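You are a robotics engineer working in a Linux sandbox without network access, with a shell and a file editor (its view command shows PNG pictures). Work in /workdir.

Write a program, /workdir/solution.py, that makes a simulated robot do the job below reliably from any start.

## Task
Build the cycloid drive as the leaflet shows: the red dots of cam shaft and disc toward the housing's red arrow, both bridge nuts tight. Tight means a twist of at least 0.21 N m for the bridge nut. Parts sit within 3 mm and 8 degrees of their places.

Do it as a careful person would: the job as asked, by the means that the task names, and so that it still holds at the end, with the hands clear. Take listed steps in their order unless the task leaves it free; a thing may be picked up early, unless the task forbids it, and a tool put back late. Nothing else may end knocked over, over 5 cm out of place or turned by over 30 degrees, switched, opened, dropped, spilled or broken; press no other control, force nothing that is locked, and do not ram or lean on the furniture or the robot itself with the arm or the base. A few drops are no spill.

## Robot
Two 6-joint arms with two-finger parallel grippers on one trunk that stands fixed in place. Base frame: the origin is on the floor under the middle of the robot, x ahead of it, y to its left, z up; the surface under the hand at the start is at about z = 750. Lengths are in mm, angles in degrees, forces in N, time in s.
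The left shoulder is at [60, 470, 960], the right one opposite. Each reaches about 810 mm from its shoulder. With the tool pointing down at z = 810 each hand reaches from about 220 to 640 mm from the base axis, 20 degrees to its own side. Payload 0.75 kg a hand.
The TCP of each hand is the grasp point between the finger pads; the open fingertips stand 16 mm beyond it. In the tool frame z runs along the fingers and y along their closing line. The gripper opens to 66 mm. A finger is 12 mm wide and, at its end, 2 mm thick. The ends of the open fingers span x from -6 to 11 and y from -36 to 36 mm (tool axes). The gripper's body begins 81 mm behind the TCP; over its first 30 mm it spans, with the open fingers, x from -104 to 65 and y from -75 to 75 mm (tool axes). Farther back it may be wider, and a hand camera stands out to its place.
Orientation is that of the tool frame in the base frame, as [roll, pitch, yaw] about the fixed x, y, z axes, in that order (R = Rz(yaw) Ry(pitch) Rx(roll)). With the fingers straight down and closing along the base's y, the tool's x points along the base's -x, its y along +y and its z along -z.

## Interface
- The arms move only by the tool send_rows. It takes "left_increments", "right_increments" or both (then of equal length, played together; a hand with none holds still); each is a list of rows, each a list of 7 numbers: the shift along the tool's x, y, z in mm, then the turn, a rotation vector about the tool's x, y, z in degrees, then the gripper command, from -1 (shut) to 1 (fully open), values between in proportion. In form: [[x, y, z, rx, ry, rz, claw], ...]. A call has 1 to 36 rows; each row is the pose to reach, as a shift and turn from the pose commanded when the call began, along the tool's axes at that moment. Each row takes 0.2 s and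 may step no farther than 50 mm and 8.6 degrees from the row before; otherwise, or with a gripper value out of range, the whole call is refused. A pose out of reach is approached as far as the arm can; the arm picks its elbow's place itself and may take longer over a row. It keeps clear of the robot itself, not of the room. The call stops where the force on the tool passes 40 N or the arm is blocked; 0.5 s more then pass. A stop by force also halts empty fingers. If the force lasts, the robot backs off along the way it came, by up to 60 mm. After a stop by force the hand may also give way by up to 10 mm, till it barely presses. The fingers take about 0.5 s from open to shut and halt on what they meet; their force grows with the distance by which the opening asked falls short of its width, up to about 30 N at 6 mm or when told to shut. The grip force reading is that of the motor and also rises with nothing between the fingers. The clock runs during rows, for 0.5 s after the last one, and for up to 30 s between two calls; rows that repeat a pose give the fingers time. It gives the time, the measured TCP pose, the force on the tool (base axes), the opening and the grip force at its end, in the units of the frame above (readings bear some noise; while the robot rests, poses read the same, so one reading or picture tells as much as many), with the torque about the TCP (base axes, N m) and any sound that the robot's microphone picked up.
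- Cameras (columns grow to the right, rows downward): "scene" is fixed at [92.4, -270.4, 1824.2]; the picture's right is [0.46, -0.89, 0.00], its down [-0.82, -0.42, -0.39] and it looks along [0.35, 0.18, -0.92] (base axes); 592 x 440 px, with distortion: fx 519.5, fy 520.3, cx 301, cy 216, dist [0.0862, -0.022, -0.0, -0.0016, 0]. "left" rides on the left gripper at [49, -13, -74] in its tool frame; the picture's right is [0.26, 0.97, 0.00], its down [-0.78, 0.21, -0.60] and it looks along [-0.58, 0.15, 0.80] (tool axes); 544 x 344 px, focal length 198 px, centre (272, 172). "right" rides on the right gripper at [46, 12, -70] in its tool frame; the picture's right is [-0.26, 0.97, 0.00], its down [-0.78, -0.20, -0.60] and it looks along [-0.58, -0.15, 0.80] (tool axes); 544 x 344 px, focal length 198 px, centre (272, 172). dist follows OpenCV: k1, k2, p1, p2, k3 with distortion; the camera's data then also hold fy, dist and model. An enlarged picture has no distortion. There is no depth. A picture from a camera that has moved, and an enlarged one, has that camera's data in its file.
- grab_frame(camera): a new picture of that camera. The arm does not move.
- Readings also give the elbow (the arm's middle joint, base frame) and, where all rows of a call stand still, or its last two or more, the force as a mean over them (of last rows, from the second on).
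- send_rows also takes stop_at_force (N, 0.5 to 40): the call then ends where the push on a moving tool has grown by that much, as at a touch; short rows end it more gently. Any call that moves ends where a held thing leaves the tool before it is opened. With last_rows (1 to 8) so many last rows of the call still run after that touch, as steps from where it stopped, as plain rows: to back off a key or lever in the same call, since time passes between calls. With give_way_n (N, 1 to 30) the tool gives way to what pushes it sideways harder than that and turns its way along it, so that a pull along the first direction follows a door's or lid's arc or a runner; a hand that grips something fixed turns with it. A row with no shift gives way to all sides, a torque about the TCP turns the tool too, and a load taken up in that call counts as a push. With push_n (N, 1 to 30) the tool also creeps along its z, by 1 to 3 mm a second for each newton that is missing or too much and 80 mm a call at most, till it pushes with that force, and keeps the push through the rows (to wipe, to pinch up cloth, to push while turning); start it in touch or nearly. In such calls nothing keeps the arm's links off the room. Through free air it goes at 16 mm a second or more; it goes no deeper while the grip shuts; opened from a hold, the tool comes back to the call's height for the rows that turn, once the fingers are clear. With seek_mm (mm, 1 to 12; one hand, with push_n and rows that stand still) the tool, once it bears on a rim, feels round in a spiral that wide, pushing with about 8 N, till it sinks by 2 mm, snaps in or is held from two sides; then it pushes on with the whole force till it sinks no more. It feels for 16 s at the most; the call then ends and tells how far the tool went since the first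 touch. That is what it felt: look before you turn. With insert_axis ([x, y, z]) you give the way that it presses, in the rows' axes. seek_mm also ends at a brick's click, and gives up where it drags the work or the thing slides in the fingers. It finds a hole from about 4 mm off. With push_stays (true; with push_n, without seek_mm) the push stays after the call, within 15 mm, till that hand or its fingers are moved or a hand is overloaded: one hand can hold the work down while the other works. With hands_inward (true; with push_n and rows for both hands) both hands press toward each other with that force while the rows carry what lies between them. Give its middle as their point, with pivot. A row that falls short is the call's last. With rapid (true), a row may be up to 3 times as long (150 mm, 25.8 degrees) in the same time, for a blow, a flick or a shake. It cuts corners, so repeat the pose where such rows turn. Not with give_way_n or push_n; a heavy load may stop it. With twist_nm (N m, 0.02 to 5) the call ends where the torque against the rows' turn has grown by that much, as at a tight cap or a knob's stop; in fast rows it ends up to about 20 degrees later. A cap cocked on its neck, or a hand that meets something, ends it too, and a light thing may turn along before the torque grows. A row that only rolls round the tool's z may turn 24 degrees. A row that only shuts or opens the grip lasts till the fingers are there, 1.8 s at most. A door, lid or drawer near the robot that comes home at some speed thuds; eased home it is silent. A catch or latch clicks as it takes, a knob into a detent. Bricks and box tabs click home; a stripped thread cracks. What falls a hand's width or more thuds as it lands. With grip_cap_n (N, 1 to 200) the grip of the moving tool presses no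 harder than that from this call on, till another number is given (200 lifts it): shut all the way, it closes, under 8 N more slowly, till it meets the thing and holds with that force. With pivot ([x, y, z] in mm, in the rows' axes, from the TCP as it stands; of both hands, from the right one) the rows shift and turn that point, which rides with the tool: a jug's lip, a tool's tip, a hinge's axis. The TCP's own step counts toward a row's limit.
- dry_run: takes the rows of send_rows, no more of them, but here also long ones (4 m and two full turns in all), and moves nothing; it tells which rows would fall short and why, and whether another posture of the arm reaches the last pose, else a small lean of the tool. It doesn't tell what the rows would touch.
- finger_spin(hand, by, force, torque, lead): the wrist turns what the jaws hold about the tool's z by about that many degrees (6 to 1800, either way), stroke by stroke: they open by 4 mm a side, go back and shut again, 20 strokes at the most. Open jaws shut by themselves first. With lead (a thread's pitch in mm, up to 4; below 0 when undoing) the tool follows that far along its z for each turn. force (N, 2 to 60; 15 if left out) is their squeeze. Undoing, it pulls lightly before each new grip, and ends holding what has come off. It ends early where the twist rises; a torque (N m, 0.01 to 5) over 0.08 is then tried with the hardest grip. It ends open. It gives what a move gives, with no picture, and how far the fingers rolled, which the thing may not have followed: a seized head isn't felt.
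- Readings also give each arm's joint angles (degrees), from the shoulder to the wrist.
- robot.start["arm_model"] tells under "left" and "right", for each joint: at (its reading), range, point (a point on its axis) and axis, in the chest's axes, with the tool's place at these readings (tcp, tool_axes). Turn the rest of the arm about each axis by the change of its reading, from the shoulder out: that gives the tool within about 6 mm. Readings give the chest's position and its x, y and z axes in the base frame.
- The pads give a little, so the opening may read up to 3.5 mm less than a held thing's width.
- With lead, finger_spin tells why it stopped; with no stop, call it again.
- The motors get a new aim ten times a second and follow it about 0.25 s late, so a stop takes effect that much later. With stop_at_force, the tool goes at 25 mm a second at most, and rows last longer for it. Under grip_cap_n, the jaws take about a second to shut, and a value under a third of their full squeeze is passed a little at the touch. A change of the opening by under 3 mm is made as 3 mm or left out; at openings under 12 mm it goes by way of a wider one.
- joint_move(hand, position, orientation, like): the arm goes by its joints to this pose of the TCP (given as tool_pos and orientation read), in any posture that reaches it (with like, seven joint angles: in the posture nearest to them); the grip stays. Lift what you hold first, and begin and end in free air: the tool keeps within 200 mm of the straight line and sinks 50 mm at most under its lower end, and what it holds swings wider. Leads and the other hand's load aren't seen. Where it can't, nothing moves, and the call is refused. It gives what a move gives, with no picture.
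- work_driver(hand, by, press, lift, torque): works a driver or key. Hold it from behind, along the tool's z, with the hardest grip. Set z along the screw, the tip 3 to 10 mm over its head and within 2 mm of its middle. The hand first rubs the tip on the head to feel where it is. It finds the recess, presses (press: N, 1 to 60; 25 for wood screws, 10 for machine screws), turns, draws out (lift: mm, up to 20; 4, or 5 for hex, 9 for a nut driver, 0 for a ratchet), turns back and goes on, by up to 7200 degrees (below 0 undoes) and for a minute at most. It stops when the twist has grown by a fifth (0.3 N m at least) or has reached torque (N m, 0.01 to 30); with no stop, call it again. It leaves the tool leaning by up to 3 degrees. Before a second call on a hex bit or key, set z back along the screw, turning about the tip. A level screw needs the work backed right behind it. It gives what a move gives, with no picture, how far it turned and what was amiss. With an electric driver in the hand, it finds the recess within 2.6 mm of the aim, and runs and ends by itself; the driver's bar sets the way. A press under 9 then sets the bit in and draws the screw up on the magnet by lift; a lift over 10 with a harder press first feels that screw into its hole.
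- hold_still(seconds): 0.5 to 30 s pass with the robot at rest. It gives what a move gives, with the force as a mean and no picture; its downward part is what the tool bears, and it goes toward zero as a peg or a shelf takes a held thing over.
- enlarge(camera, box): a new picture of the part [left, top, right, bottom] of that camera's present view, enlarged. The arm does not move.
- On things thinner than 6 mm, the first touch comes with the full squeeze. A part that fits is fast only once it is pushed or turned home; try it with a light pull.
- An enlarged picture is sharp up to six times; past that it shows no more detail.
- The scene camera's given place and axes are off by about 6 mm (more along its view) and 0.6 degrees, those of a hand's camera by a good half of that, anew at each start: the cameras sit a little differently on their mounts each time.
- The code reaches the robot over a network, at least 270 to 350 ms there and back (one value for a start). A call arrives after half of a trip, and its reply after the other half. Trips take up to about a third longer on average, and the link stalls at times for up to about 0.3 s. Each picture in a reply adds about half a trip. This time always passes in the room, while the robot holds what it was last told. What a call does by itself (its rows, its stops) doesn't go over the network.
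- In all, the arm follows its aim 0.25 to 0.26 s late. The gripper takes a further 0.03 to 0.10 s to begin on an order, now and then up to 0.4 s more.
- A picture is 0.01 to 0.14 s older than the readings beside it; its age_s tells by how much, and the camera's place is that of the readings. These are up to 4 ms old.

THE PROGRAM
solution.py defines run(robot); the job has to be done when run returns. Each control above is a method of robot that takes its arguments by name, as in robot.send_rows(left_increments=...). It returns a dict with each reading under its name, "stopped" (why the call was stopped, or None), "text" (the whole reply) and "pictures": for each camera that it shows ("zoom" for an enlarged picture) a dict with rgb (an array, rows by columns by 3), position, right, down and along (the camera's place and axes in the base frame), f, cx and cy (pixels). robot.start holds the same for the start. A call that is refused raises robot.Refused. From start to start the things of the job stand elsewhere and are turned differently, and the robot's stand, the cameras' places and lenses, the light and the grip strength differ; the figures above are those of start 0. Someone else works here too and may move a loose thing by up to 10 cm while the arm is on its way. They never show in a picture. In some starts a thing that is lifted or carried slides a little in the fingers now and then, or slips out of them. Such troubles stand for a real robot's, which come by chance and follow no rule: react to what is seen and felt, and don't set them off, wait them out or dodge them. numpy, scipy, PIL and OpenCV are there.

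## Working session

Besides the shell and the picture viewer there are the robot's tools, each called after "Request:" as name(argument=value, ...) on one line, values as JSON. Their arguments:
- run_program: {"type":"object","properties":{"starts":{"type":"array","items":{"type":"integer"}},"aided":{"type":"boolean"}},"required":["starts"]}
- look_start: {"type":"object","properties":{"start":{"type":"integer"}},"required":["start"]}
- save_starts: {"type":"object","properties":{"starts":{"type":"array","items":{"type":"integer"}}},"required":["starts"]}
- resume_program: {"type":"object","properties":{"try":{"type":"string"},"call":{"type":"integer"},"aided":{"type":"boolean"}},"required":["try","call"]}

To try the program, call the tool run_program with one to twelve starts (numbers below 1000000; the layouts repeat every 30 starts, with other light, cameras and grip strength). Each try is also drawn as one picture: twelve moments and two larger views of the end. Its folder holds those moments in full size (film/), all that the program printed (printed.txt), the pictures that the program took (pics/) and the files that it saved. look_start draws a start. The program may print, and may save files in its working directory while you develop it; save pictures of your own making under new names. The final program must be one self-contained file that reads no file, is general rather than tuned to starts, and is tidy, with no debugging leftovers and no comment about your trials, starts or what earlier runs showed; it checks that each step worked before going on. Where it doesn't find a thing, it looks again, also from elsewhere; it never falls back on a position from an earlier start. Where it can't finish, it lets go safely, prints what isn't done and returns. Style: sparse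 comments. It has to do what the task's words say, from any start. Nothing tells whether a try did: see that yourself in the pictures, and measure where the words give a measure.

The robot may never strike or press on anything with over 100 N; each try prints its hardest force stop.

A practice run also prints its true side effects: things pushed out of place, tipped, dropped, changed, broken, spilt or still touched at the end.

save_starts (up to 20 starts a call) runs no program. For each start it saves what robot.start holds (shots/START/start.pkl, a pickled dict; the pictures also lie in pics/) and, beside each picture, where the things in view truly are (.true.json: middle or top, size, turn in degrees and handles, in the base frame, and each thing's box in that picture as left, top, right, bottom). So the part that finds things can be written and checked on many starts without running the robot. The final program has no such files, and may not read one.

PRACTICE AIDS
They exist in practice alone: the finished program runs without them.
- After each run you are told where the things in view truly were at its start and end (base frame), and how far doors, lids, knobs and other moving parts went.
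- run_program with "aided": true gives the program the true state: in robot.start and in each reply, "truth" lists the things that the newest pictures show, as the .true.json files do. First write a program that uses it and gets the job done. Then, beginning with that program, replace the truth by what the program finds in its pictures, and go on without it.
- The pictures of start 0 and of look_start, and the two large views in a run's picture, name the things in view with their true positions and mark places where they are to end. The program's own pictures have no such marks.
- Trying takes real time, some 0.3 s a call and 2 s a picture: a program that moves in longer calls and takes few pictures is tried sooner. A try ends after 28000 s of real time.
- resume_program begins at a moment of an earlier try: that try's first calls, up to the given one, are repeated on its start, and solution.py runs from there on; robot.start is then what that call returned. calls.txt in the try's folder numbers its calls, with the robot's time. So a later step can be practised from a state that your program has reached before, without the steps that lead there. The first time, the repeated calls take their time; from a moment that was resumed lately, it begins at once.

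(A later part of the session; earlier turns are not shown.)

```bash
cd /workdir; cat src/00*; cat src/10_geometry.py; cat src/20_parts.py
```

```text
"""Assembles the cycloid drive with two soft arms and their hand cameras.

Lengths are in mm, angles in radians. A pose is a 4 x 4 matrix. A part's frame has its origin in
the middle of its foot, z up its axis and x toward its red mark.
"""
import collections
import contextlib
import copy
import functools
import itertools

import cv2
import numpy as np
from scipy.optimize import least_squares
from scipy.spatial import ConvexHull
from scipy.spatial.transform import Rotation

DEG = np.pi / 180
X, Y, Z = np.eye(3)


# ---------------------------------------------------------------- geometry

def unit(v):
    return v / (np.linalg.norm(v, axis=-1, keepdims=True) + 1e-12)


def norm(v):
    return float(np.linalg.norm(v))


def wrap(angle, period=2 * np.pi):
    return (angle + period / 2) % period - period / 2


def heading(v):
    return float(np.arctan2(v[1], v[0]))


def polar(radius, angle, z=0.0):
    return np.stack(np.broadcast_arrays(radius * np.cos(angle), radius * np.sin(angle), z), -1)


def shift(v):
    pose = np.eye(4)
    pose[:3, 3] = v
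    return pose


def turn(vector):
    pose = np.eye(4)
    pose[:3, :3] = cv2.Rodrigues(np.asarray(vector, float))[0]
    return pose


def turn_of(pose):
    return Rotation.from_matrix(pose[:3, :3]).as_rotvec()


def inverse(pose):
    out = np.eye(4)
    out[:3, :3] = pose[:3, :3].T
    out[:3, 3] = -pose[:3, :3].T @ pose[:3, 3]
    return out


def carry(pose, points):
    return np.asarray(points, float) @ pose[:3, :3].T + pose[:3, 3]


def nudge(pose, step):
    """Shifts by step[:3] and turns by step[3:] about the pose's origin, along the outer axes."""
    out = turn(step[3:]) @ pose
    out[:3, 3] = pose[:3, 3] + step[:3]
    return out


def gap(pose, other):
    """The nudge that takes pose to other."""
    return np.r_[other[:3, 3] - pose[:3, 3], turn_of(other @ inverse(pose))]


def lean(pose):
    return float(np.arccos(np.clip(pose[2, 2], -1, 1)))


def lies(pose):
    return bool(abs(pose[2, 2]) < 0.7)


def yaw_of(pose):
    return float(np.arctan2(pose[1, 0] - pose[0, 1], pose[0, 0] + pose[1, 1]))


def standing(position, yaw=0.0):
    return shift(position) @ turn(Z * yaw)


def upright(pose, z):
    return standing([*pose[:2, 3], z], yaw_of(pose))


class Solid:
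    """A convex body, as the planes that bound it."""

    def __init__(self, corners):
        self.corners = np.asarray(corners, float)
        self.planes = np.unique(ConvexHull(self.corners).equations.round(5), axis=0)
        self.middle = (self.corners.min(0) + self.corners.max(0)) / 2
        self.radius = np.linalg.norm(self.corners - self.middle, axis=1).max()

    def distance(self, points):
        return (points @ self.planes[:, :3].T + self.planes[:, 3]).max(-1)

    def hides(self, points, eye, margin):
        ray = eye - points
        along = np.clip(((self.middle - points) * ray).sum(1) / (ray * ray).sum(1), 0, 1)
        off = np.linalg.norm(points + along[:, None] * ray - self.middle, axis=1)
        near = off < self.radius + abs(margin)
        if near.any():
            start = points[near] @ self.planes[:, :3].T + self.planes[:, 3] - margin
            slope = ray[near] @ self.planes[:, :3].T
            slope[np.abs(slope) < 1e-9] = 1e-9
            cut = -start / slope
            enter = np.where(slope < 0, cut, 0).max(1)
            leave = np.where(slope > 0, cut, 1).min(1)
            near[near] = np.maximum(enter, 0) < np.minimum(leave, 1)
        return near


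def block(low, high):
    return Solid(list(itertools.product(*zip(low, high))))


class Shape:
    """The edges that a thing shows and the solids that it is made of."""

    def __init__(self, step=1.5):
        self.step = step
        self.points = np.zeros((0, 3))
        self.tangents = np.zeros((0, 3))
        self.rods = []
        self.solids = []

    def edge(self, points, tangents):
        self.points = np.r_[self.points, points]
        self.tangents = np.r_[self.tangents, np.broadcast_to(unit(tangents), points.shape)]
        return self

    def spread(self, length):
        count = max(2, int(length / self.step + 0.37))
        return (np.arange(count) + 0.5) / count

    def line(self, a, b):
        a, b = np.asarray(a, float), np.asarray(b, float)
        return self.edge(a + self.spread(norm(b - a))[:, None] * (b - a), b - a)

    def polygon(self, corners):
        for a, b in zip(corners, np.roll(corners, -1, 0)):
            self.line(a, b)
        return self

    def circle(self, radius, z, at=(0, 0)):
        angle = self.spread(2 * np.pi * radius) * 2 * np.pi
        return self.edge(polar(radius, angle, z) + [at[0], at[1], 0], polar(1, angle + np.pi / 2))

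    def rod(self, radius, low, high, at=(0, 0), chamfers=(0, 0), rims=(True, True)):
        rings = []
        for z, way, chamfer, rim in zip((low, high), (1, -1), chamfers, rims):
            for r, h in sorted({(radius - chamfer, z), (radius, z + way * chamfer)}):
                rings.append(polar(r, np.arange(24) * np.pi / 12, h) + [at[0], at[1], 0])
                if rim:
                    self.circle(r, h, at)
        self.rods.append((radius, low + chamfers[0], high - chamfers[1], np.array([at[0], at[1], 0.0])))
        self.solids.append(Solid(np.concatenate(rings)))
        return self

    def slab(self, x, y, low, high):
        self.solids.append(block((-x, -y, low), (x, y, high)))
        return self.polygon(np.array([(x, y, high), (-x, y, high), (-x, -y, high), (x, -y, high)]))

    def hides(self, points, eye, margin):
        hidden = np.zeros(len(points), bool)
        for solid in self.solids:
            hidden |= solid.hides(points, eye, margin)
        return hidden

    def outline(self, eye):
        """The edge points that face the eye, and their tangents."""
        points, tangents = [self.points], [self.tangents]
        for radius, low, high, at in self.rods:
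            way = eye - at
            half = np.arccos(min(1.0, radius / (np.hypot(way[0], way[1]) + 1e-9)))
            z = low + self.spread(high - low) * (high - low)
            for side in (half, -half):
                points.append(polar(radius, heading(way) + side, z) + at)
                tangents.append(np.tile(Z, (len(z), 1)))
        points, tangents = np.concatenate(points), np.concatenate(tangents)
        front = ~self.hides(points, eye, -0.15)
        return points[front], tangents[front]


# ---------------------------------------------------------------- parts

TABLE = 750.0
MAT_SIDE, MAT_HEIGHT, RAILS = 240.0, 8.0, 7.0
PLATE = 25.8
RING = polar(45.0, np.arange(9) * 40 * DEG)
POSTS = np.array([(0, 68.0, 0), (0, -68.0, 0)])
ECCENTRIC = 3.0
CAM_FOOT, CAM_TOP, SHAFT_TOP = 7.8, 27.6, 55.7
BRIDGE_LEVEL, NUT_LEVEL, STUD = 26.3, 36.3, 45.35


class Kind:
    """What all parts of one sort share.

    period: the turn about z after which it looks the same, 0 for any.
    width, level: the width between the fingers, and the height at which their tips hold it.
    slant: a tilt of the hand that is still fine for fitting it.
    marks: points that are red.
    detail: the most pixels to a mm at which its outline is smooth.
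    """

    def __init__(self, name, shape, period=0.0, width=0.0, level=0.0, slant=10 * DEG, marks=(), stain=None,
                 rolls=False, reversible=False, detail=30.0):
        self.name, self.shape, self.period = name, shape, period
        self.width, self.level, self.slant = width, level, slant
        self.marks = np.array(marks, float).reshape(-1, 3)
        self.stain, self.rolls, self.reversible, self.detail = stain, rolls, reversible, detail
        self.corners = np.concatenate([solid.corners for solid in shape.solids])
        self.height = self.corners[:, 2].max()
        self.radius = np.linalg.norm(self.corners[:, :2], axis=1).max()
        self.middle = Z * self.height / 2
        self.span = 2 * np.linalg.norm(self.corners - self.middle, axis=1).max()


def housing_shape():
    shape = Shape(2.0).slab(64, 82, 12, PLATE)
    shape.solids.append(block((-66, -85, 0), (66, 85, 12)))
    shape.circle(5.17, PLATE)
    for hole in RING:
        shape.circle(6.17, PLATE, hole)
    for post in POSTS:
        shape.rod(7.5, PLATE, PLATE + BRIDGE_LEVEL, post, rims=(False, True))
        shape.rod(3.0, PLATE + BRIDGE_LEVEL, PLATE + STUD, post, chamfers=(0, 1.05), rims=(False, True))
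    return shape.polygon(np.array([(53.55, 0, 0), (63, 6, 0), (63, -6, 0)]) + Z * (PLATE + 0.25))


def shaft_shape():
    shape = Shape(1.2).rod(5, 0, CAM_FOOT, chamfers=(1.2, 0), rims=(True, False))
    shape.rod(9, CAM_FOOT, CAM_TOP, (ECCENTRIC, 0), chamfers=(0, 1.15)).circle(2.3, CAM_TOP + 0.1, (7.95, 0))
    shape.rod(5, CAM_TOP, SHAFT_TOP, chamfers=(0, 1.2), rims=(False, True))
    bar = Shape(0.6).polygon(np.array([(0, 1, 0), (3.7, 1, 0), (3.7, -1, 0), (0, -1, 0)]) + Z * (SHAFT_TOP + 0.1))
    return shape.edge(bar.points, bar.tangents)


def disc_shape():
    t = np.arange(150) * 2 * np.pi / 150
    tangent = unit(polar(45, t + np.pi / 2) - polar(9 * ECCENTRIC, 9 * t + np.pi / 2))
    profile = polar(45, t) - polar(ECCENTRIC, 9 * t) - 6.65 * np.cross(tangent, Z)
    shape = Shape(2.0).edge(profile + Z * 8.1, tangent).rod(19.4, 8.1, 20, rims=(False, True))
    shape.solids.append(Solid([p + Z * z for p in profile[::3] for z in (0, 8.1)]))
    for hole in polar(29.1, (22.5 + 90 * np.arange(4)) * DEG):
        shape.circle(6.65, 8.1, hole)
    return shape.circle(15.4, 20).circle(3.35, 8.2, (29.5, -2.65)).circle(5.25, 8.2, (29.5, -2.65))


def flange_shape():
    shape = Shape(2.0).rod(36, 17.3, 22.3).rod(14, 22.3, 42.5, rims=(False, True)).circle(5.43, 42.5)
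    shape.solids += flange_pins().solids
    return shape


def flange_pins():
    shape = Shape(0.7)
    for pin in polar(29.1, (22.5 + 90 * np.arange(4)) * DEG):
        shape.rod(3.0, 0, 17.3, pin, chamfers=(0.8, 0), rims=(False, False))
    return shape


def bridge_shape():
    shape = Shape(2.0).slab(22.6, 80, 0, 10).circle(14.7, 10)
    for post in POSTS:
        shape.circle(3.6, 10, post)
    return shape


def nut_shape():
    shape = Shape(1.5).rod(15.05, 4.7, 15).circle(3.05, 15)
    shape.solids += Shape().rod(7.5, 0, 4.7).solids
    return shape


def mat_shape():
    return Shape(6.0).slab(MAT_SIDE / 2, MAT_SIDE / 2, 0, MAT_HEIGHT)


HOUSING = Kind("housing", housing_shape(), 2 * np.pi, marks=[(60, 0, PLATE + 0.3)])
MAT = Kind("mat", mat_shape(), np.pi / 2)
STAND = Kind("stand", Shape(1.5).rod(15, 0, 6).circle(6, 6), stain="dark")
PIN = Kind("ring pin", Shape(1.2).rod(6, 0, 26, chamfers=(1.2, 1.2)), 0, 12, 15, 24 * DEG,
           rolls=True, reversible=True)
SHAFT = Kind("cam shaft", shaft_shape(), 2 * np.pi, 10, 41, 20 * DEG,
             [(7.95, 0, CAM_TOP + 0.2), (2, 0, SHAFT_TOP + 0.2)], "dark", rolls=True)
BUSH = Kind("bush", Shape(1.5).rod(15, 0, 19.2).circle(9.45, 19.2).circle(9.45, 0), 0, 30, 9, 14 * DEG,
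            stain="warm", rolls=True, reversible=True)
DISC = Kind("lobed disc", disc_shape(), 2 * np.pi, 38.8, 13, marks=[(29.5, -2.65, 8.3)], stain="warm")
FLANGE = Kind("output flange", flange_shape(), np.pi / 2, 28, 29)
BRIDGE = Kind("bridge plate", bridge_shape(), np.pi, 45.2, 3, stain="blue")
NUT = Kind("bridge nut", nut_shape(), 0, 30.5, 7, 4 * DEG, stain="warm", detail=1.6)


class Thing:
    """A part, with its pose and the covariance of a nudge from that pose."""

    def __init__(self, kind, pose, place=3.0, angle=3 * DEG):
        self.kind, self.shape, self.width, self.pose = kind, kind.shape, kind.width, pose
        self.doubt(place, angle)

    def doubt(self, place, angle):
        self.spread = np.diag(np.r_[np.ones(3) * place, np.ones(3) * angle] ** 2)

    def turn_by(self, vector):
        self.pose = shift(self.middle) @ turn(vector) @ shift(-self.middle) @ self.pose

    def learn(self, firmness, pull):
        self.spread = np.linalg.inv(np.linalg.inv(self.spread) + firmness)
        self.pose = nudge(self.pose, self.spread @ pull)

    @property
    def middle(self):
        return carry(self.pose, self.kind.middle)

    @property
    def corners(self):
        return carry(self.pose, self.kind.corners)

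    @property
    def body(self):
        return self.shape, self.pose


# ---------------------------------------------------------------- the hand

TIP = 16.0
PAD_X = 3.3
PAD = np.array([PAD_X, 0, TIP - 2])
FINGER_SECTIONS = [(TIP, -1.7, 8.3, 0.0, 1.7), (-15, -12.3, 14.8, 3.15, 14.9), (-33, -18, 27, 5, 24),
                   (-50, -18, 30, 5, 26), (-81, -18, 20, 5, 26)]


def finger_corners(section, side, opening):
    z, back, front, inner, outer = section
    return np.array([(x, side * (opening / 2 + y), z)
                     for x, y in ((back, inner), (front, inner), (front, outer), (back, outer))])


def finger_solids(opening):
    shape = Shape()
    for side in (1, -1):
        rings = [finger_corners(section, side, opening) for section in FINGER_SECTIONS]
        shape.solids += [Solid(np.concatenate(part)) for part in (rings[:2], rings[1:3], rings[2:])]
    return shape


def finger_edges(opening):
    shape = Shape(1.0)
    for side in (1, -1):
        tip, root = (finger_corners(section, side, opening) for section in FINGER_SECTIONS[:2])
        shape.line(tip[0], tip[1]).line(tip[0], root[0]).line(tip[2], root[2])
    return shape


def finger_points(opening):
    points = []
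    for side in (1, -1):
        rings = np.array([finger_corners(section, side, opening) for section in FINGER_SECTIONS])
        rings = np.concatenate([rings, (rings + np.roll(rings, 1, 1)) / 2], 1)
        for low, high, count in zip(rings, rings[1:], (6, 2, 2, 2)):
            points += [low + (high - low) * k / count for k in range(count)]
    return np.concatenate(points)


def lattice(xs, ys, zs):
    return np.array(list(itertools.product(xs, ys, zs)), float)


BODY_POINTS = np.concatenate([
    lattice((-25, 0, 25), np.linspace(-75, 75, 7), (-81, -110)),
    lattice((40, 68), (-28, 0, 28), (-68, -95)),
    lattice((-104, -80, -55), (-32, 0, 32), (-85,)),
    lattice((-120,), (-32, 0, 32), (-105, -130, -155)),
    lattice((-35, 0, 35), (-35, 0, 35), (-140, -170, -200, -230)),
])cat: 'src/00*': No such file or directory
```

```bash
cd /workdir; cat src/30_view.py src/40_arm.py
```

```text
# ---------------------------------------------------------------- pictures

def sample(image, uv):
    uv = np.ascontiguousarray(uv, np.float32)
    flat = uv.reshape(-1, 2)
    padded = np.zeros(((len(flat) // 256 + 1) * 256, 2), np.float32)
    padded[:len(flat)] = flat
    out = cv2.remap(image, padded.reshape(-1, 256, 2), None, cv2.INTER_LINEAR)
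    return out.reshape((len(padded),) + image.shape[2:])[:len(flat)].reshape(uv.shape[:-1] + image.shape[2:])


class Image:
    def __init__(self, rgb):
        self.rgb = rgb


@functools.lru_cache(maxsize=8)
def reduced(image, factor):
    return Image(cv2.resize(image.rgb.astype(np.float32), None, fx=factor, fy=factor, interpolation=cv2.INTER_AREA))


@functools.lru_cache(maxsize=10)
def edge_maps(image):
    """The squared gradient as size and doubled direction, its noise level, and the clear directions."""
    smooth = cv2.GaussianBlur(np.sqrt(image.rgb.astype(np.float32) + 4), (0, 0), 1.0)
    gx = cv2.Scharr(smooth, cv2.CV_32F, 1, 0, scale=1 / 32)
    gy = cv2.Scharr(smooth, cv2.CV_32F, 0, 1, scale=1 / 32)
    ones = np.ones((1, 3), np.float32)
    xx, yy, xy = (cv2.transform(a * b, ones) for a, b in ((gx, gx), (gy, gy), (gx, gy)))
    field = cv2.merge([xx + yy, xx - yy, 2 * xy])
    grain = float(np.median(field[::3, ::3, 0])) + 2e-4
    return field, grain, field[..., 1:] / (field[..., :1] + 6 * grain)


def doubled(normals):
    return np.stack([normals[..., 0] ** 2 - normals[..., 1] ** 2, 2 * normals[..., 0] * normals[..., 1]], -1)


class View:
    """A picture, the camera's pose, and the bodies before the lens in the camera's frame."""

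    def __init__(self, image, focal, centre, pose, screens=(), arm=None):
        self.image, self.rgb, self.size = image, image.rgb, np.array(image.rgb.shape[1::-1])
        self.focal, self.centre, self.pose, self.screens = focal, np.asarray(centre, float), pose, list(screens)
        self.arm, self.joints = arm, arm and arm.joints

    @property
    def eye(self):
        return self.pose[:3, 3]

    def seen_from(self, pose):
        other = copy.copy(self)
        other.pose = pose
        return other

    def coarse(self, point, scale):
        """The same view with about so many pixels to a mm at that point."""
        k = 2 ** (-max(0, round(2 * np.log2(self.scale(point) / scale))) / 2)
        if k == 1:
            return self
        return View(reduced(self.image, k), self.focal * k, (self.centre + 0.5) * k - 0.5, self.pose, self.screens)

    def local(self, points):
        return (points - self.eye) @ self.pose[:3, :3]

    def project(self, points):
        local = self.local(points)
        return self.focal * local[..., :2] / np.maximum(local[..., 2:], 1) + self.centre

    def rays(self, uv):
        flat = (np.asarray(uv, float) - self.centre) / self.focal
        return np.concatenate([flat, np.ones(flat.shape[:-1] + (1,))], -1) @ self.pose[:3, :3].T

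    def on_level(self, uv, z):
        rays = self.rays(uv)
        return self.eye + rays * ((z - self.eye[2]) / np.minimum(rays[..., 2:], -1e-3))

    def scale(self, point):
        return self.focal / max(self.local(point)[2], 1)

    def shows(self, points, others=(), border=3):
        uv = self.project(points)
        seen = ((uv > border) & (uv < self.size - 1 - border)).all(1) & (self.local(points)[:, 2] > 20)
        bodies = [(shape, self.pose @ pose, 0.8) for shape, pose in self.screens]
        for shape, pose, margin in bodies + [(shape, pose, 0.3) for shape, pose in others]:
            if seen.any():
                back = inverse(pose)
                seen[seen] = ~shape.hides(carry(back, points[seen]), carry(back, self.eye), margin)
        return seen

    def place(self, outline, pose):
        """An outline's points in the room, and their normals in the picture."""
        points, tangents = carry(pose, outline[0]), outline[1] @ pose[:3, :3].T
        along = self.project(points + 0.1 * tangents) - self.project(points)
        return points, unit(along[:, ::-1] * [1, -1])

    def contour(self, shape, pose, others=()):
        """The part of the outline that is in sight, and its share of the whole."""
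        points, normals = self.place(shape.outline(carry(inverse(pose), self.eye)), pose)
        seen = self.shows(points, others)
        return points[seen], normals[seen], float(seen.mean())

    def scan(self, points, normals, offsets):
        """How well the picture's edges agree with a contour, for each of these shifts of it."""
        local = self.local(points).astype(np.float32)
        moves = (offsets @ self.pose[:3, :3]).astype(np.float32)
        x, y, z = (moves[:, k, None] + local[:, k] for k in range(3))
        zoom = np.float32(self.focal) / np.maximum(z, 1)
        u, v = x * zoom + np.float32(self.centre[0]), y * zoom + np.float32(self.centre[1])
        flow = cv2.remap(edge_maps(self.image)[2], u, v, cv2.INTER_LINEAR)
        return flow.reshape(len(moves), -1) @ doubled(normals).astype(np.float32).ravel() / len(points)

    def edges(self, uv, normals, span):
        """How far along each normal the picture has an edge, and how clear that edge is."""
        steps = np.arange(-np.ceil(span) - 1, np.ceil(span) + 1.1, 0.5)
        field, grain, _ = edge_maps(self.image)
        field = sample(field, uv[:, None] + steps[:, None] * normals[:, None])
        across = (field[..., 1:] * doubled(normals)[:, None]).sum(-1)
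        size = np.sqrt(np.maximum(field[..., 0] + across, 0) / 2)
        clear = np.maximum(across, 0) / (field[..., 0] + 12 * grain)
        peak = (size[:, 2:-2] >= size[:, 1:-3]) & (size[:, 2:-2] >= size[:, 3:-1])
        merit = peak * clear[:, 2:-2] * size[:, 2:-2] ** 0.4 * np.exp(-0.7 * (steps[2:-2] / span) ** 2)
        row, best = np.arange(len(uv)), merit.argmax(1) + 2
        before, at, after = size[row, best - 2], size[row, best], size[row, best + 2]
        fine = np.clip(0.5 * (before - after) / np.minimum(before - 2 * at + after, -1e-9), -0.7, 0.7)
        return steps[best] + fine, clear[row, best] * (merit.max(1) > 0)

    def slopes(self, points, normals, origin):
        """How each edge point moves along its normal with a nudge about origin."""
        local = self.local(points)
        inner = np.c_[normals, -(normals * local[:, :2]).sum(1) / local[:, 2]] * self.focal / local[:, 2:]
        outer = inner @ self.pose[:3, :3].T
        return np.c_[outer, np.cross(points - origin, outer)]

    def likely(self, kind, points):
        """Whether the picture around each point has the edges and the colour for such a part."""
        def share(sign, window):
            size = max(3, int(window * self.scale(points.mean(0))))
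            return sample(cv2.blur(sign.astype(np.float32), (size, size)), self.project(points))

        r, g, b = cv2.split(self.rgb.astype(np.float32))
        good = share(np.linalg.norm(edge_maps(self.image)[2], axis=2) > 0.6, min(kind.span, 60)) > 0.12
        if kind.stain == "dark":
            around = cv2.medianBlur(g.astype(np.uint8), int(35 * self.scale(points.mean(0))) * 2 + 1)
            good &= share(g < 0.7 * around, 18) > 0.35
        elif kind.stain:
            good &= share(r > 1.5 * b + 4 if kind.stain == "warm" else b > 1.45 * r + 4, kind.radius * 1.5) > 0.25
        return good

    def redness(self, points, others=()):
        """For the points in sight, whether each is red."""
        r, g, b = sample(self.rgb.astype(np.float32), self.project(points[self.shows(points, others)])).T
        return (r > 1.6 * g + 5) & (g < 1.35 * b + 10)


# ---------------------------------------------------------------- fitting shapes to pictures

class Fit:
    """A shape's pose in one view, how firmly the view fixes it, and how well the edges agree."""

    def __init__(self, view, shape, pose, prior, firmness, others=(), spans=(1.6, 0.9, 0.5, 0.3)):
        self.view, self.pose, self.score, self.share = view, pose, 0.0, 0.0
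        self.firmness, self.pull = np.zeros((6, 6)), np.zeros(6)
        for span in spans:
            points, normals, self.share = view.contour(shape, self.pose, others)
            if len(points) < 12:
                self.score = 0.0
                return
            span = max(2.0, span * view.scale(points.mean(0)))
            offsets, clear = view.edges(view.project(points), normals, span)
            slopes = view.slopes(points, normals, self.pose[:3, 3])
            back, step = firmness @ gap(self.pose, prior), np.zeros(6)
            for soft in (1.0, 0.6, 0.4, 0.3):
                weight = clear / (1 + ((offsets - slopes @ step) / (soft * span)) ** 2)
                self.firmness = slopes.T @ (slopes * weight[:, None])
                step = np.linalg.solve(self.firmness + firmness, slopes.T @ (weight * offsets) + back)
            misses = offsets - slopes @ step
            self.pull = slopes.T @ (weight * misses)
            self.pose = nudge(self.pose, step)
            self.score = float((np.sqrt(clear) * np.exp(-0.5 * (misses / (0.5 * span)) ** 2)).mean())

    def softened(self, slack):
        """Firmness and pull, given that the camera's own pose is known only so well."""
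        ease = np.linalg.inv(np.eye(6) + self.firmness * slack ** 2)
        firmness = ease @ self.firmness
        return (firmness + firmness.T) / 2, ease @ self.pull


def grid(reach, step, axes=(X, Y)):
    line = np.arange(-round(reach / step), round(reach / step) + 1) * step
    a, b = (v.ravel() for v in np.meshgrid(line, line))
    return a[:, None] * axes[0] + b[:, None] * axes[1]


def match(view, shape, poses, offsets, step, others=(), keep=3):
    """The best of these poses, each moved by its best offset."""
    found = []
    for pose in poses:
        small = view.coarse(pose[:3, 3], 1.8 / step)
        points, normals, share = small.contour(shape, pose, others)
        if len(points) >= 12:
            thin = slice(None, None, len(points) // 120 + 1)
            scores = small.scan(points[thin], normals[thin], offsets)
            found.append((float(scores.max()) * min(1.0, 2 * share), shift(offsets[scores.argmax()]) @ pose))
    return sorted(found, key=lambda item: -item[0])[:keep]


# ---------------------------------------------------------------- the arms

UPPER_ARM, FOREARM, HAND = 305.94, 300.0, 199.8
LOWEST = np.array([-150, -50, 20, -150, 8, -168]) * DEG
HIGHEST = np.array([150, 79, 150, 150, 118, 168]) * DEG
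FULL_OPENING = 66.0

# A joint stops short of its aim by its play, which grows with the load, and droops under the load.
PLAY = np.array([0.12, 0.17, 0.17, 0.13, 0.17, 0.13]) * DEG
PLAY_PER_LOAD = np.array([0, 0.08, 0.08, 0, 0, 0]) * DEG
DROOP_PER_LOAD = np.array([0, 0.14, 0.14, 0.5, 0.35, 0]) * DEG
SMALL_STEP = np.array([0.05, 0.05, 0.05, 0.2, 0.2, 0.2]) * DEG
SHOULDER = np.eye(6)[1]

# An arm's errors: the joints' offsets, their bending per N m, and a nudge of the camera's mount.
ARM_USUAL = np.r_[np.array([0, 0.15, -0.6, 0, 0, 0, 0, 0, 0.15, 0.27, 0.17, 0]) * DEG, np.zeros(6)]
ARM_DOUBT = np.r_[np.array([1, 0.7, 0.7, 2.5, 1.7, 3.5, 0, 0.05, 0.08, 0.1, 0.1, 0]) * DEG, [4] * 3, [0.7 * DEG] * 3]


def about(axis, angle):
    c, s = np.cos(angle), np.sin(angle)
    i, j = (axis + 1) % 3, (axis + 2) % 3
    out = np.zeros(np.shape(angle) + (3, 3))
    out[..., axis, axis] = 1
    out[..., i, i], out[..., i, j], out[..., j, i], out[..., j, j] = c, -s, s, c
    return out


def compose(rotation, position):
    pose = np.zeros(np.broadcast_shapes(rotation.shape[:-2], np.shape(position)[:-1]) + (4, 4))
    pose[..., :3, :3], pose[..., :3, 3], pose[..., 3, 3] = rotation, position, 1
    return pose


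def pointing_down(yaw, tilt):
    """Tool axes that lean toward yaw by tilt, with the camera on the lower side."""
    return about(2, yaw) @ about(1, np.pi - tilt)


class Linkage:
    """The kinematics of one arm."""

    def __init__(self, shoulder):
        self.shoulder = np.array(shoulder, float)

    def chain(self, joints):
        """The joints' points and axes, and the tool's pose."""
        base = about(2, joints[..., 0])
        upper = base @ about(1, joints[..., 1])
        fore = upper @ about(1, joints[..., 2])
        rolled = fore @ about(2, joints[..., 3])
        tool = rolled @ about(1, joints[..., 4]) @ about(2, joints[..., 5])
        elbow = self.shoulder + UPPER_ARM * upper[..., 2]
        wrist = elbow + FOREARM * fore[..., 2]
        shoulder = np.broadcast_to(self.shoulder, wrist.shape)
        points = np.stack([shoulder, shoulder, elbow, wrist, wrist, wrist], -2)
        axes = np.stack([base[..., 2], base[..., 1], base[..., 1], fore[..., 2], rolled[..., 1], tool[..., 2]], -2)
        return points, axes, compose(tool, wrist + HAND * tool[..., 2])

    def pose(self, joints):
        return self.chain(joints)[2]

    def joints(self, pose):
        wrist = pose[..., :3, 3] - HAND * pose[..., :3, 2] - self.shoulder
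        cosine = ((wrist ** 2).sum(-1) - UPPER_ARM ** 2 - FOREARM ** 2) / (2 * UPPER_ARM * FOREARM)
        bend = np.arccos(np.clip(cosine, -1, 1))
        swing = np.arctan2(wrist[..., 1], wrist[..., 0])
        lift = (np.arctan2(np.hypot(wrist[..., 0], wrist[..., 1]), wrist[..., 2])
                - np.arctan2(FOREARM * np.sin(bend), UPPER_ARM + FOREARM * np.cos(bend)))
        m = np.swapaxes(about(2, swing) @ about(1, lift + bend), -1, -2) @ pose[..., :3, :3]
        return np.stack([swing, lift, bend, np.arctan2(m[..., 1, 2], m[..., 0, 2]),
                         np.arccos(np.clip(m[..., 2, 2], -1, 1)), np.arctan2(m[..., 2, 1], -m[..., 2, 0])], -1)

    def torques(self, joints):
        """What the arm's own weight puts on each joint, in N m."""
        points, axes, tool = self.chain(joints)
        elbow, wrist = points[..., 2, :], points[..., 3, :]
        masses = [(0.79, 0.3 * self.shoulder + 0.7 * elbow, 2), (0.73, (elbow + wrist) / 2, 3),
                  (0.9, wrist + 70 * tool[..., :3, 2] - 8 * tool[..., :3, 0], 6)]
        total = np.zeros(np.shape(joints))
        for mass, at, count in masses:
            lever = at[..., None, :] - points[..., :count, :]
            total[..., :count] += 0.0098 * mass * (axes[..., :count, 1] * lever[..., 0]
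                                                   - axes[..., :count, 0] * lever[..., 1])
        return total

    def slopes(self, joints, point):
        """How a nudge about that point, carried by the tool, follows from the joints."""
        points, axes, _ = self.chain(joints)
        return np.c_[np.cross(axes, point - points), axes].T


def lens_pose(picture):
    axes = np.array([picture[key] for key in ("right", "down", "along")], float).T
    return compose(Rotation.from_matrix(axes).as_matrix(), np.array(picture["position"], float))


class Stopped(Exception):
    """The robot ended a move early."""


class Arm:
    """One arm. Joints are as the motors read them; poses are where the hand truly is."""

    def __init__(self, robot, side):
        self.robot, self.side = robot, side
        self.sign = 1 if side == "left" else -1
        self.linkage = Linkage((60, 470 * self.sign, 960))
        self.read(robot.start)
        self.aim, self.ways, self.trim = self.joints, np.zeros(6), None
        self.claw = 1.0
        self.load, self.failures, self.barred = None, [], []
        wide = robot.start["pictures"][side]
        self.wide = View(Image(np.asarray(wide["rgb"])), wide["f"], (wide["cx"] - 0.5, wide["cy"] - 0.5), np.eye(4))
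        self.given_mount = inverse(self.linkage.pose(self.joints)) @ lens_pose(wide)
        self.errors = ARM_USUAL.copy()

    def read(self, reply):
        self.reply = reply
        axes = Rotation.from_euler("xyz", reply[self.side + "_orientation"], degrees=True).as_matrix()
        self.joints = self.linkage.joints(compose(axes, np.array(reply[self.side + "_tool_pos"], float)))
        self.opening, self.twist = float(reply[self.side + "_opening"]), -axes[:, 2] @ reply[self.side + "_ft_torque"]
        return reply

    def true_joints(self, joints, errors=None):
        errors = self.errors if errors is None else errors
        return joints + errors[:6] + errors[6:12] * self.linkage.torques(joints)

    def pose_at(self, joints):
        return self.linkage.pose(self.true_joints(joints))

    def joints_for(self, pose):
        joints = self.linkage.joints(pose)
        return 2 * joints - self.true_joints(joints)

    def leeway(self, joints):
        """How far the joints are from their limits, or, as a like angle, the hand from the arm's own foot."""
        reach = np.linalg.norm((self.linkage.pose(joints)[..., :3, 3] - self.linkage.shoulder)[..., :2], axis=-1)
        return np.minimum(np.minimum(joints - LOWEST, HIGHEST - joints).min(-1), (reach - 175) / UPPER_ARM)

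    @property
    def tool(self):
        return self.pose_at(self.joints)

    @property
    def mount(self):
        return nudge(self.given_mount, self.errors[12:])

    def picture(self, points=None):
        """A view of the whole field, or enlarged so that it just holds these points."""
        if points is None:
            shot = self.robot.grab_frame(camera=self.side)["pictures"][self.side]
        else:
            uv, size = self.wide.seen_from(self.tool @ self.mount).project(points), self.wide.size
            box = size * np.clip(((uv.max(0) - uv.min(0)) / size).max(), 1 / 6, 1)
            corner = np.clip((uv.max(0) + uv.min(0) - box) / 2, 0, size - box)
            box = [int(round(v)) for v in (*corner, *(corner + box))]
            shot = self.robot.enlarge(camera=self.side, box=box)["pictures"]["zoom"]
        self.joints = self.linkage.joints(lens_pose(shot) @ inverse(self.given_mount))
        screens = [(finger_solids(self.opening), np.eye(4))] + ([self.load.body] if self.load else [])
        return View(Image(np.asarray(shot["rgb"])), float(shot["f"]), (shot["cx"] - 0.5, shot["cy"] - 0.5),
                    self.tool @ self.mount, [(shape, inverse(self.mount) @ pose) for shape, pose in screens], self)

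    def rows_for(self, path):
        steps = inverse(self.linkage.pose(self.aim)) @ self.linkage.pose(np.array(path))
        return np.c_[steps[:, :3, 3], Rotation.from_matrix(steps[:, :3, :3]).as_rotvec(degrees=True)]

    def order(self, rows):
        return {self.side + "_increments": np.c_[rows, np.full(len(rows), self.claw)].tolist()}

    def play(self, rows):
        return self.read(self.robot.send_rows(**self.order(rows)))["stopped"]

    def may_reach(self, pose):
        """Whether the robot lets the hand come that near to its body."""
        above, there = self.joints_for(np.array([shift(Z * 90) @ pose, shift([-4, 0, -3]) @ pose]))
        text = self.robot.dry_run(**self.order(self.rows_for([*np.linspace(self.aim, above, 9)[1:], there])))["text"]
        return not ("robot's body" in text and "last pose" in text)

    def send(self, path):
        """Plays a list of joint aims, one a row."""
        for first in range(0, len(path), 36):
            rows, self.aim = self.rows_for(path[first:first + 36]), path[first:first + 36][-1]
            reason = self.play(rows)
            lag = gap(self.linkage.pose(self.joints), self.linkage.pose(self.aim))
            if reason or "out of reach" in self.reply["text"] or norm(lag[:3]) > 45 or norm(lag[3:]) > 9 * DEG:
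                self.back_off()
                raise Stopped(reason or "a pose was out of reach")

    def stride(self, start, end, pace):
        """Joint aims from start to end, in steps no longer than pace mm."""
        poses = self.linkage.pose(start + np.linspace(0, 1, 9)[:, None] * (end - start))
        steps = np.array([gap(a, b) for a, b in zip(poses, poses[1:])])
        rows = 8 * max(np.linalg.norm(steps[:, :3], axis=1).max() / pace,
                       np.linalg.norm(steps[:, 3:], axis=1).max() / (min(8.0, pace / 2) * DEG))
        count = int(rows) + 1
        return list(start + (np.arange(1, count + 1) / count)[:, None] * (end - start))

    def lead(self, joints, ways):
        """The aim that brings the joints there when they move these ways."""
        torques = self.linkage.torques(joints)
        return joints + ways * (PLAY + PLAY_PER_LOAD * np.abs(torques)) - DROOP_PER_LOAD * torques

    def go(self, stations, pace=45.0, onward=False):
        """Moves through these joint stations. Onward, it keeps the lead that the aim has now."""
        trim = self.aim - self.lead(self.joints, self.ways) if onward else 0.0
        path, last = [self.aim], self.joints
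        for joints, step in zip(stations, np.broadcast_to(pace, len(stations))):
            ways = np.where(np.abs(joints - last) > 0.02 * DEG, np.sign(joints - last), self.ways)
            if (ways != self.ways).any():
                path += self.stride(path[-1], self.lead(last, ways) + trim, 45.0)
            path += self.stride(path[-1], self.lead(joints, ways) + trim, step)
            last, self.ways, self.trim = joints, ways, None
        self.send(path[1:] + path[-1:])

    def course(self, poses):
        """The aims for a row of closely spaced poses; joints that hardly move on the way get no lead."""
        joints = self.joints_for(poses)
        return self.lead(joints, np.clip(np.gradient(joints, axis=0) / (0.4 * DEG), -1, 1))

    def follow(self, aims):
        self.ways, self.trim = np.zeros(6), None
        self.send(self.stride(self.aim, aims[0], 45.0) + [*aims[1:], aims[-1]])

    def correction(self, pose, point):
        """The step of the shoulder and the wrist that takes a point of the tool to where that pose has it.

        These follow small steps well; the other joints, and a shoulder that turns back, do not.
        """
        step, used, weights = np.zeros(6), [1, 3, 4, 5], np.array([1, 1, 1, 5, 5, 60])
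        for _ in range(3):
            now = self.pose_at(self.joints + step)
            miss = np.r_[carry(pose, point) - carry(now, point), turn_of(pose @ inverse(now))]
            slopes = self.linkage.slopes(self.true_joints(self.joints + step), carry(now, point))[:, used]
            step[used] += np.linalg.lstsq(slopes * weights[:, None], miss * weights, rcond=None)[0]
        return np.maximum(step, np.where(SHOULDER, 0, -np.inf))

    def jog(self, step, pace=4.0):
        """Moves on by a small step. Joints that are to stay get an aim in the middle of their play."""
        trim = self.aim - self.lead(self.joints, self.ways)
        if self.trim is not None:
            trim[3:] = (self.trim + (trim - self.trim) * (self.ways != 0) / 2)[3:]
        self.ways, self.trim = np.clip(step / SMALL_STEP, -1, 1), trim
        start = self.lead(self.joints, self.ways) + trim
        self.send(self.stride(self.aim, start, 45.0) + self.stride(start, start + step, pace) + [start + step])

    def steer(self, pose, point):
        self.jog(self.correction(pose, point))
        return carry(pose, point) - carry(self.tool, point)

    def line_up(self, pose, point):
        """Sets the wrist so that lowering the shoulder alone takes the point to where that pose has it."""
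        goal = carry(pose, point)
        for _ in range(6):
            step, height = self.correction(pose, point), carry(self.tool, point)[2] - goal[2]
            if height < 8 and norm((carry(self.pose_at(self.joints + step * SHOULDER), point) - goal)[:2]) < 0.5:
                return
            step[1] *= 1 - 6 / height if height > 8 else 0
            self.jog(step)

    def sink(self, depth):
        self.jog(SHOULDER * depth / norm((self.tool[:3, 3] - self.linkage.shoulder)[:2]), 2.0)

    def unwind(self):
        self.send([np.r_[self.aim[:5], self.joints[5]]])

    def jump(self, joints):
        """Goes there by an order that doesn't build on the last aim."""
        self.ways, self.trim = np.zeros(6), None
        aim = self.lead(joints, self.ways)
        pose = self.linkage.pose(aim)
        angles = Rotation.from_matrix(pose[:3, :3]).as_euler("xyz", degrees=True)
        self.read(self.robot.joint_move(hand=self.side, position=pose[:3, 3].tolist(), orientation=angles.tolist(),
                                        like=list(self.reply[self.side + "_joint angles"])))
        self.aim = aim

    def back_off(self):
        """Rises from wherever the last order has left the aim, and takes a known aim again."""
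        if not self.load:
            self.set_opening(self.opening + 12)
        self.play(np.outer([0, 0, 10, 20, 30, 40, 40], np.r_[self.tool[2, :3], 0, 0, 0]))
        self.jump(np.clip(self.joints, LOWEST, HIGHEST))

    def set_opening(self, opening):
        self.claw = float(np.clip(2 * opening / FULL_OPENING - 1, -1, 1))

    def open_to(self, opening, rows=3):
        self.set_opening(opening)
        self.send([self.aim] * rows)
```

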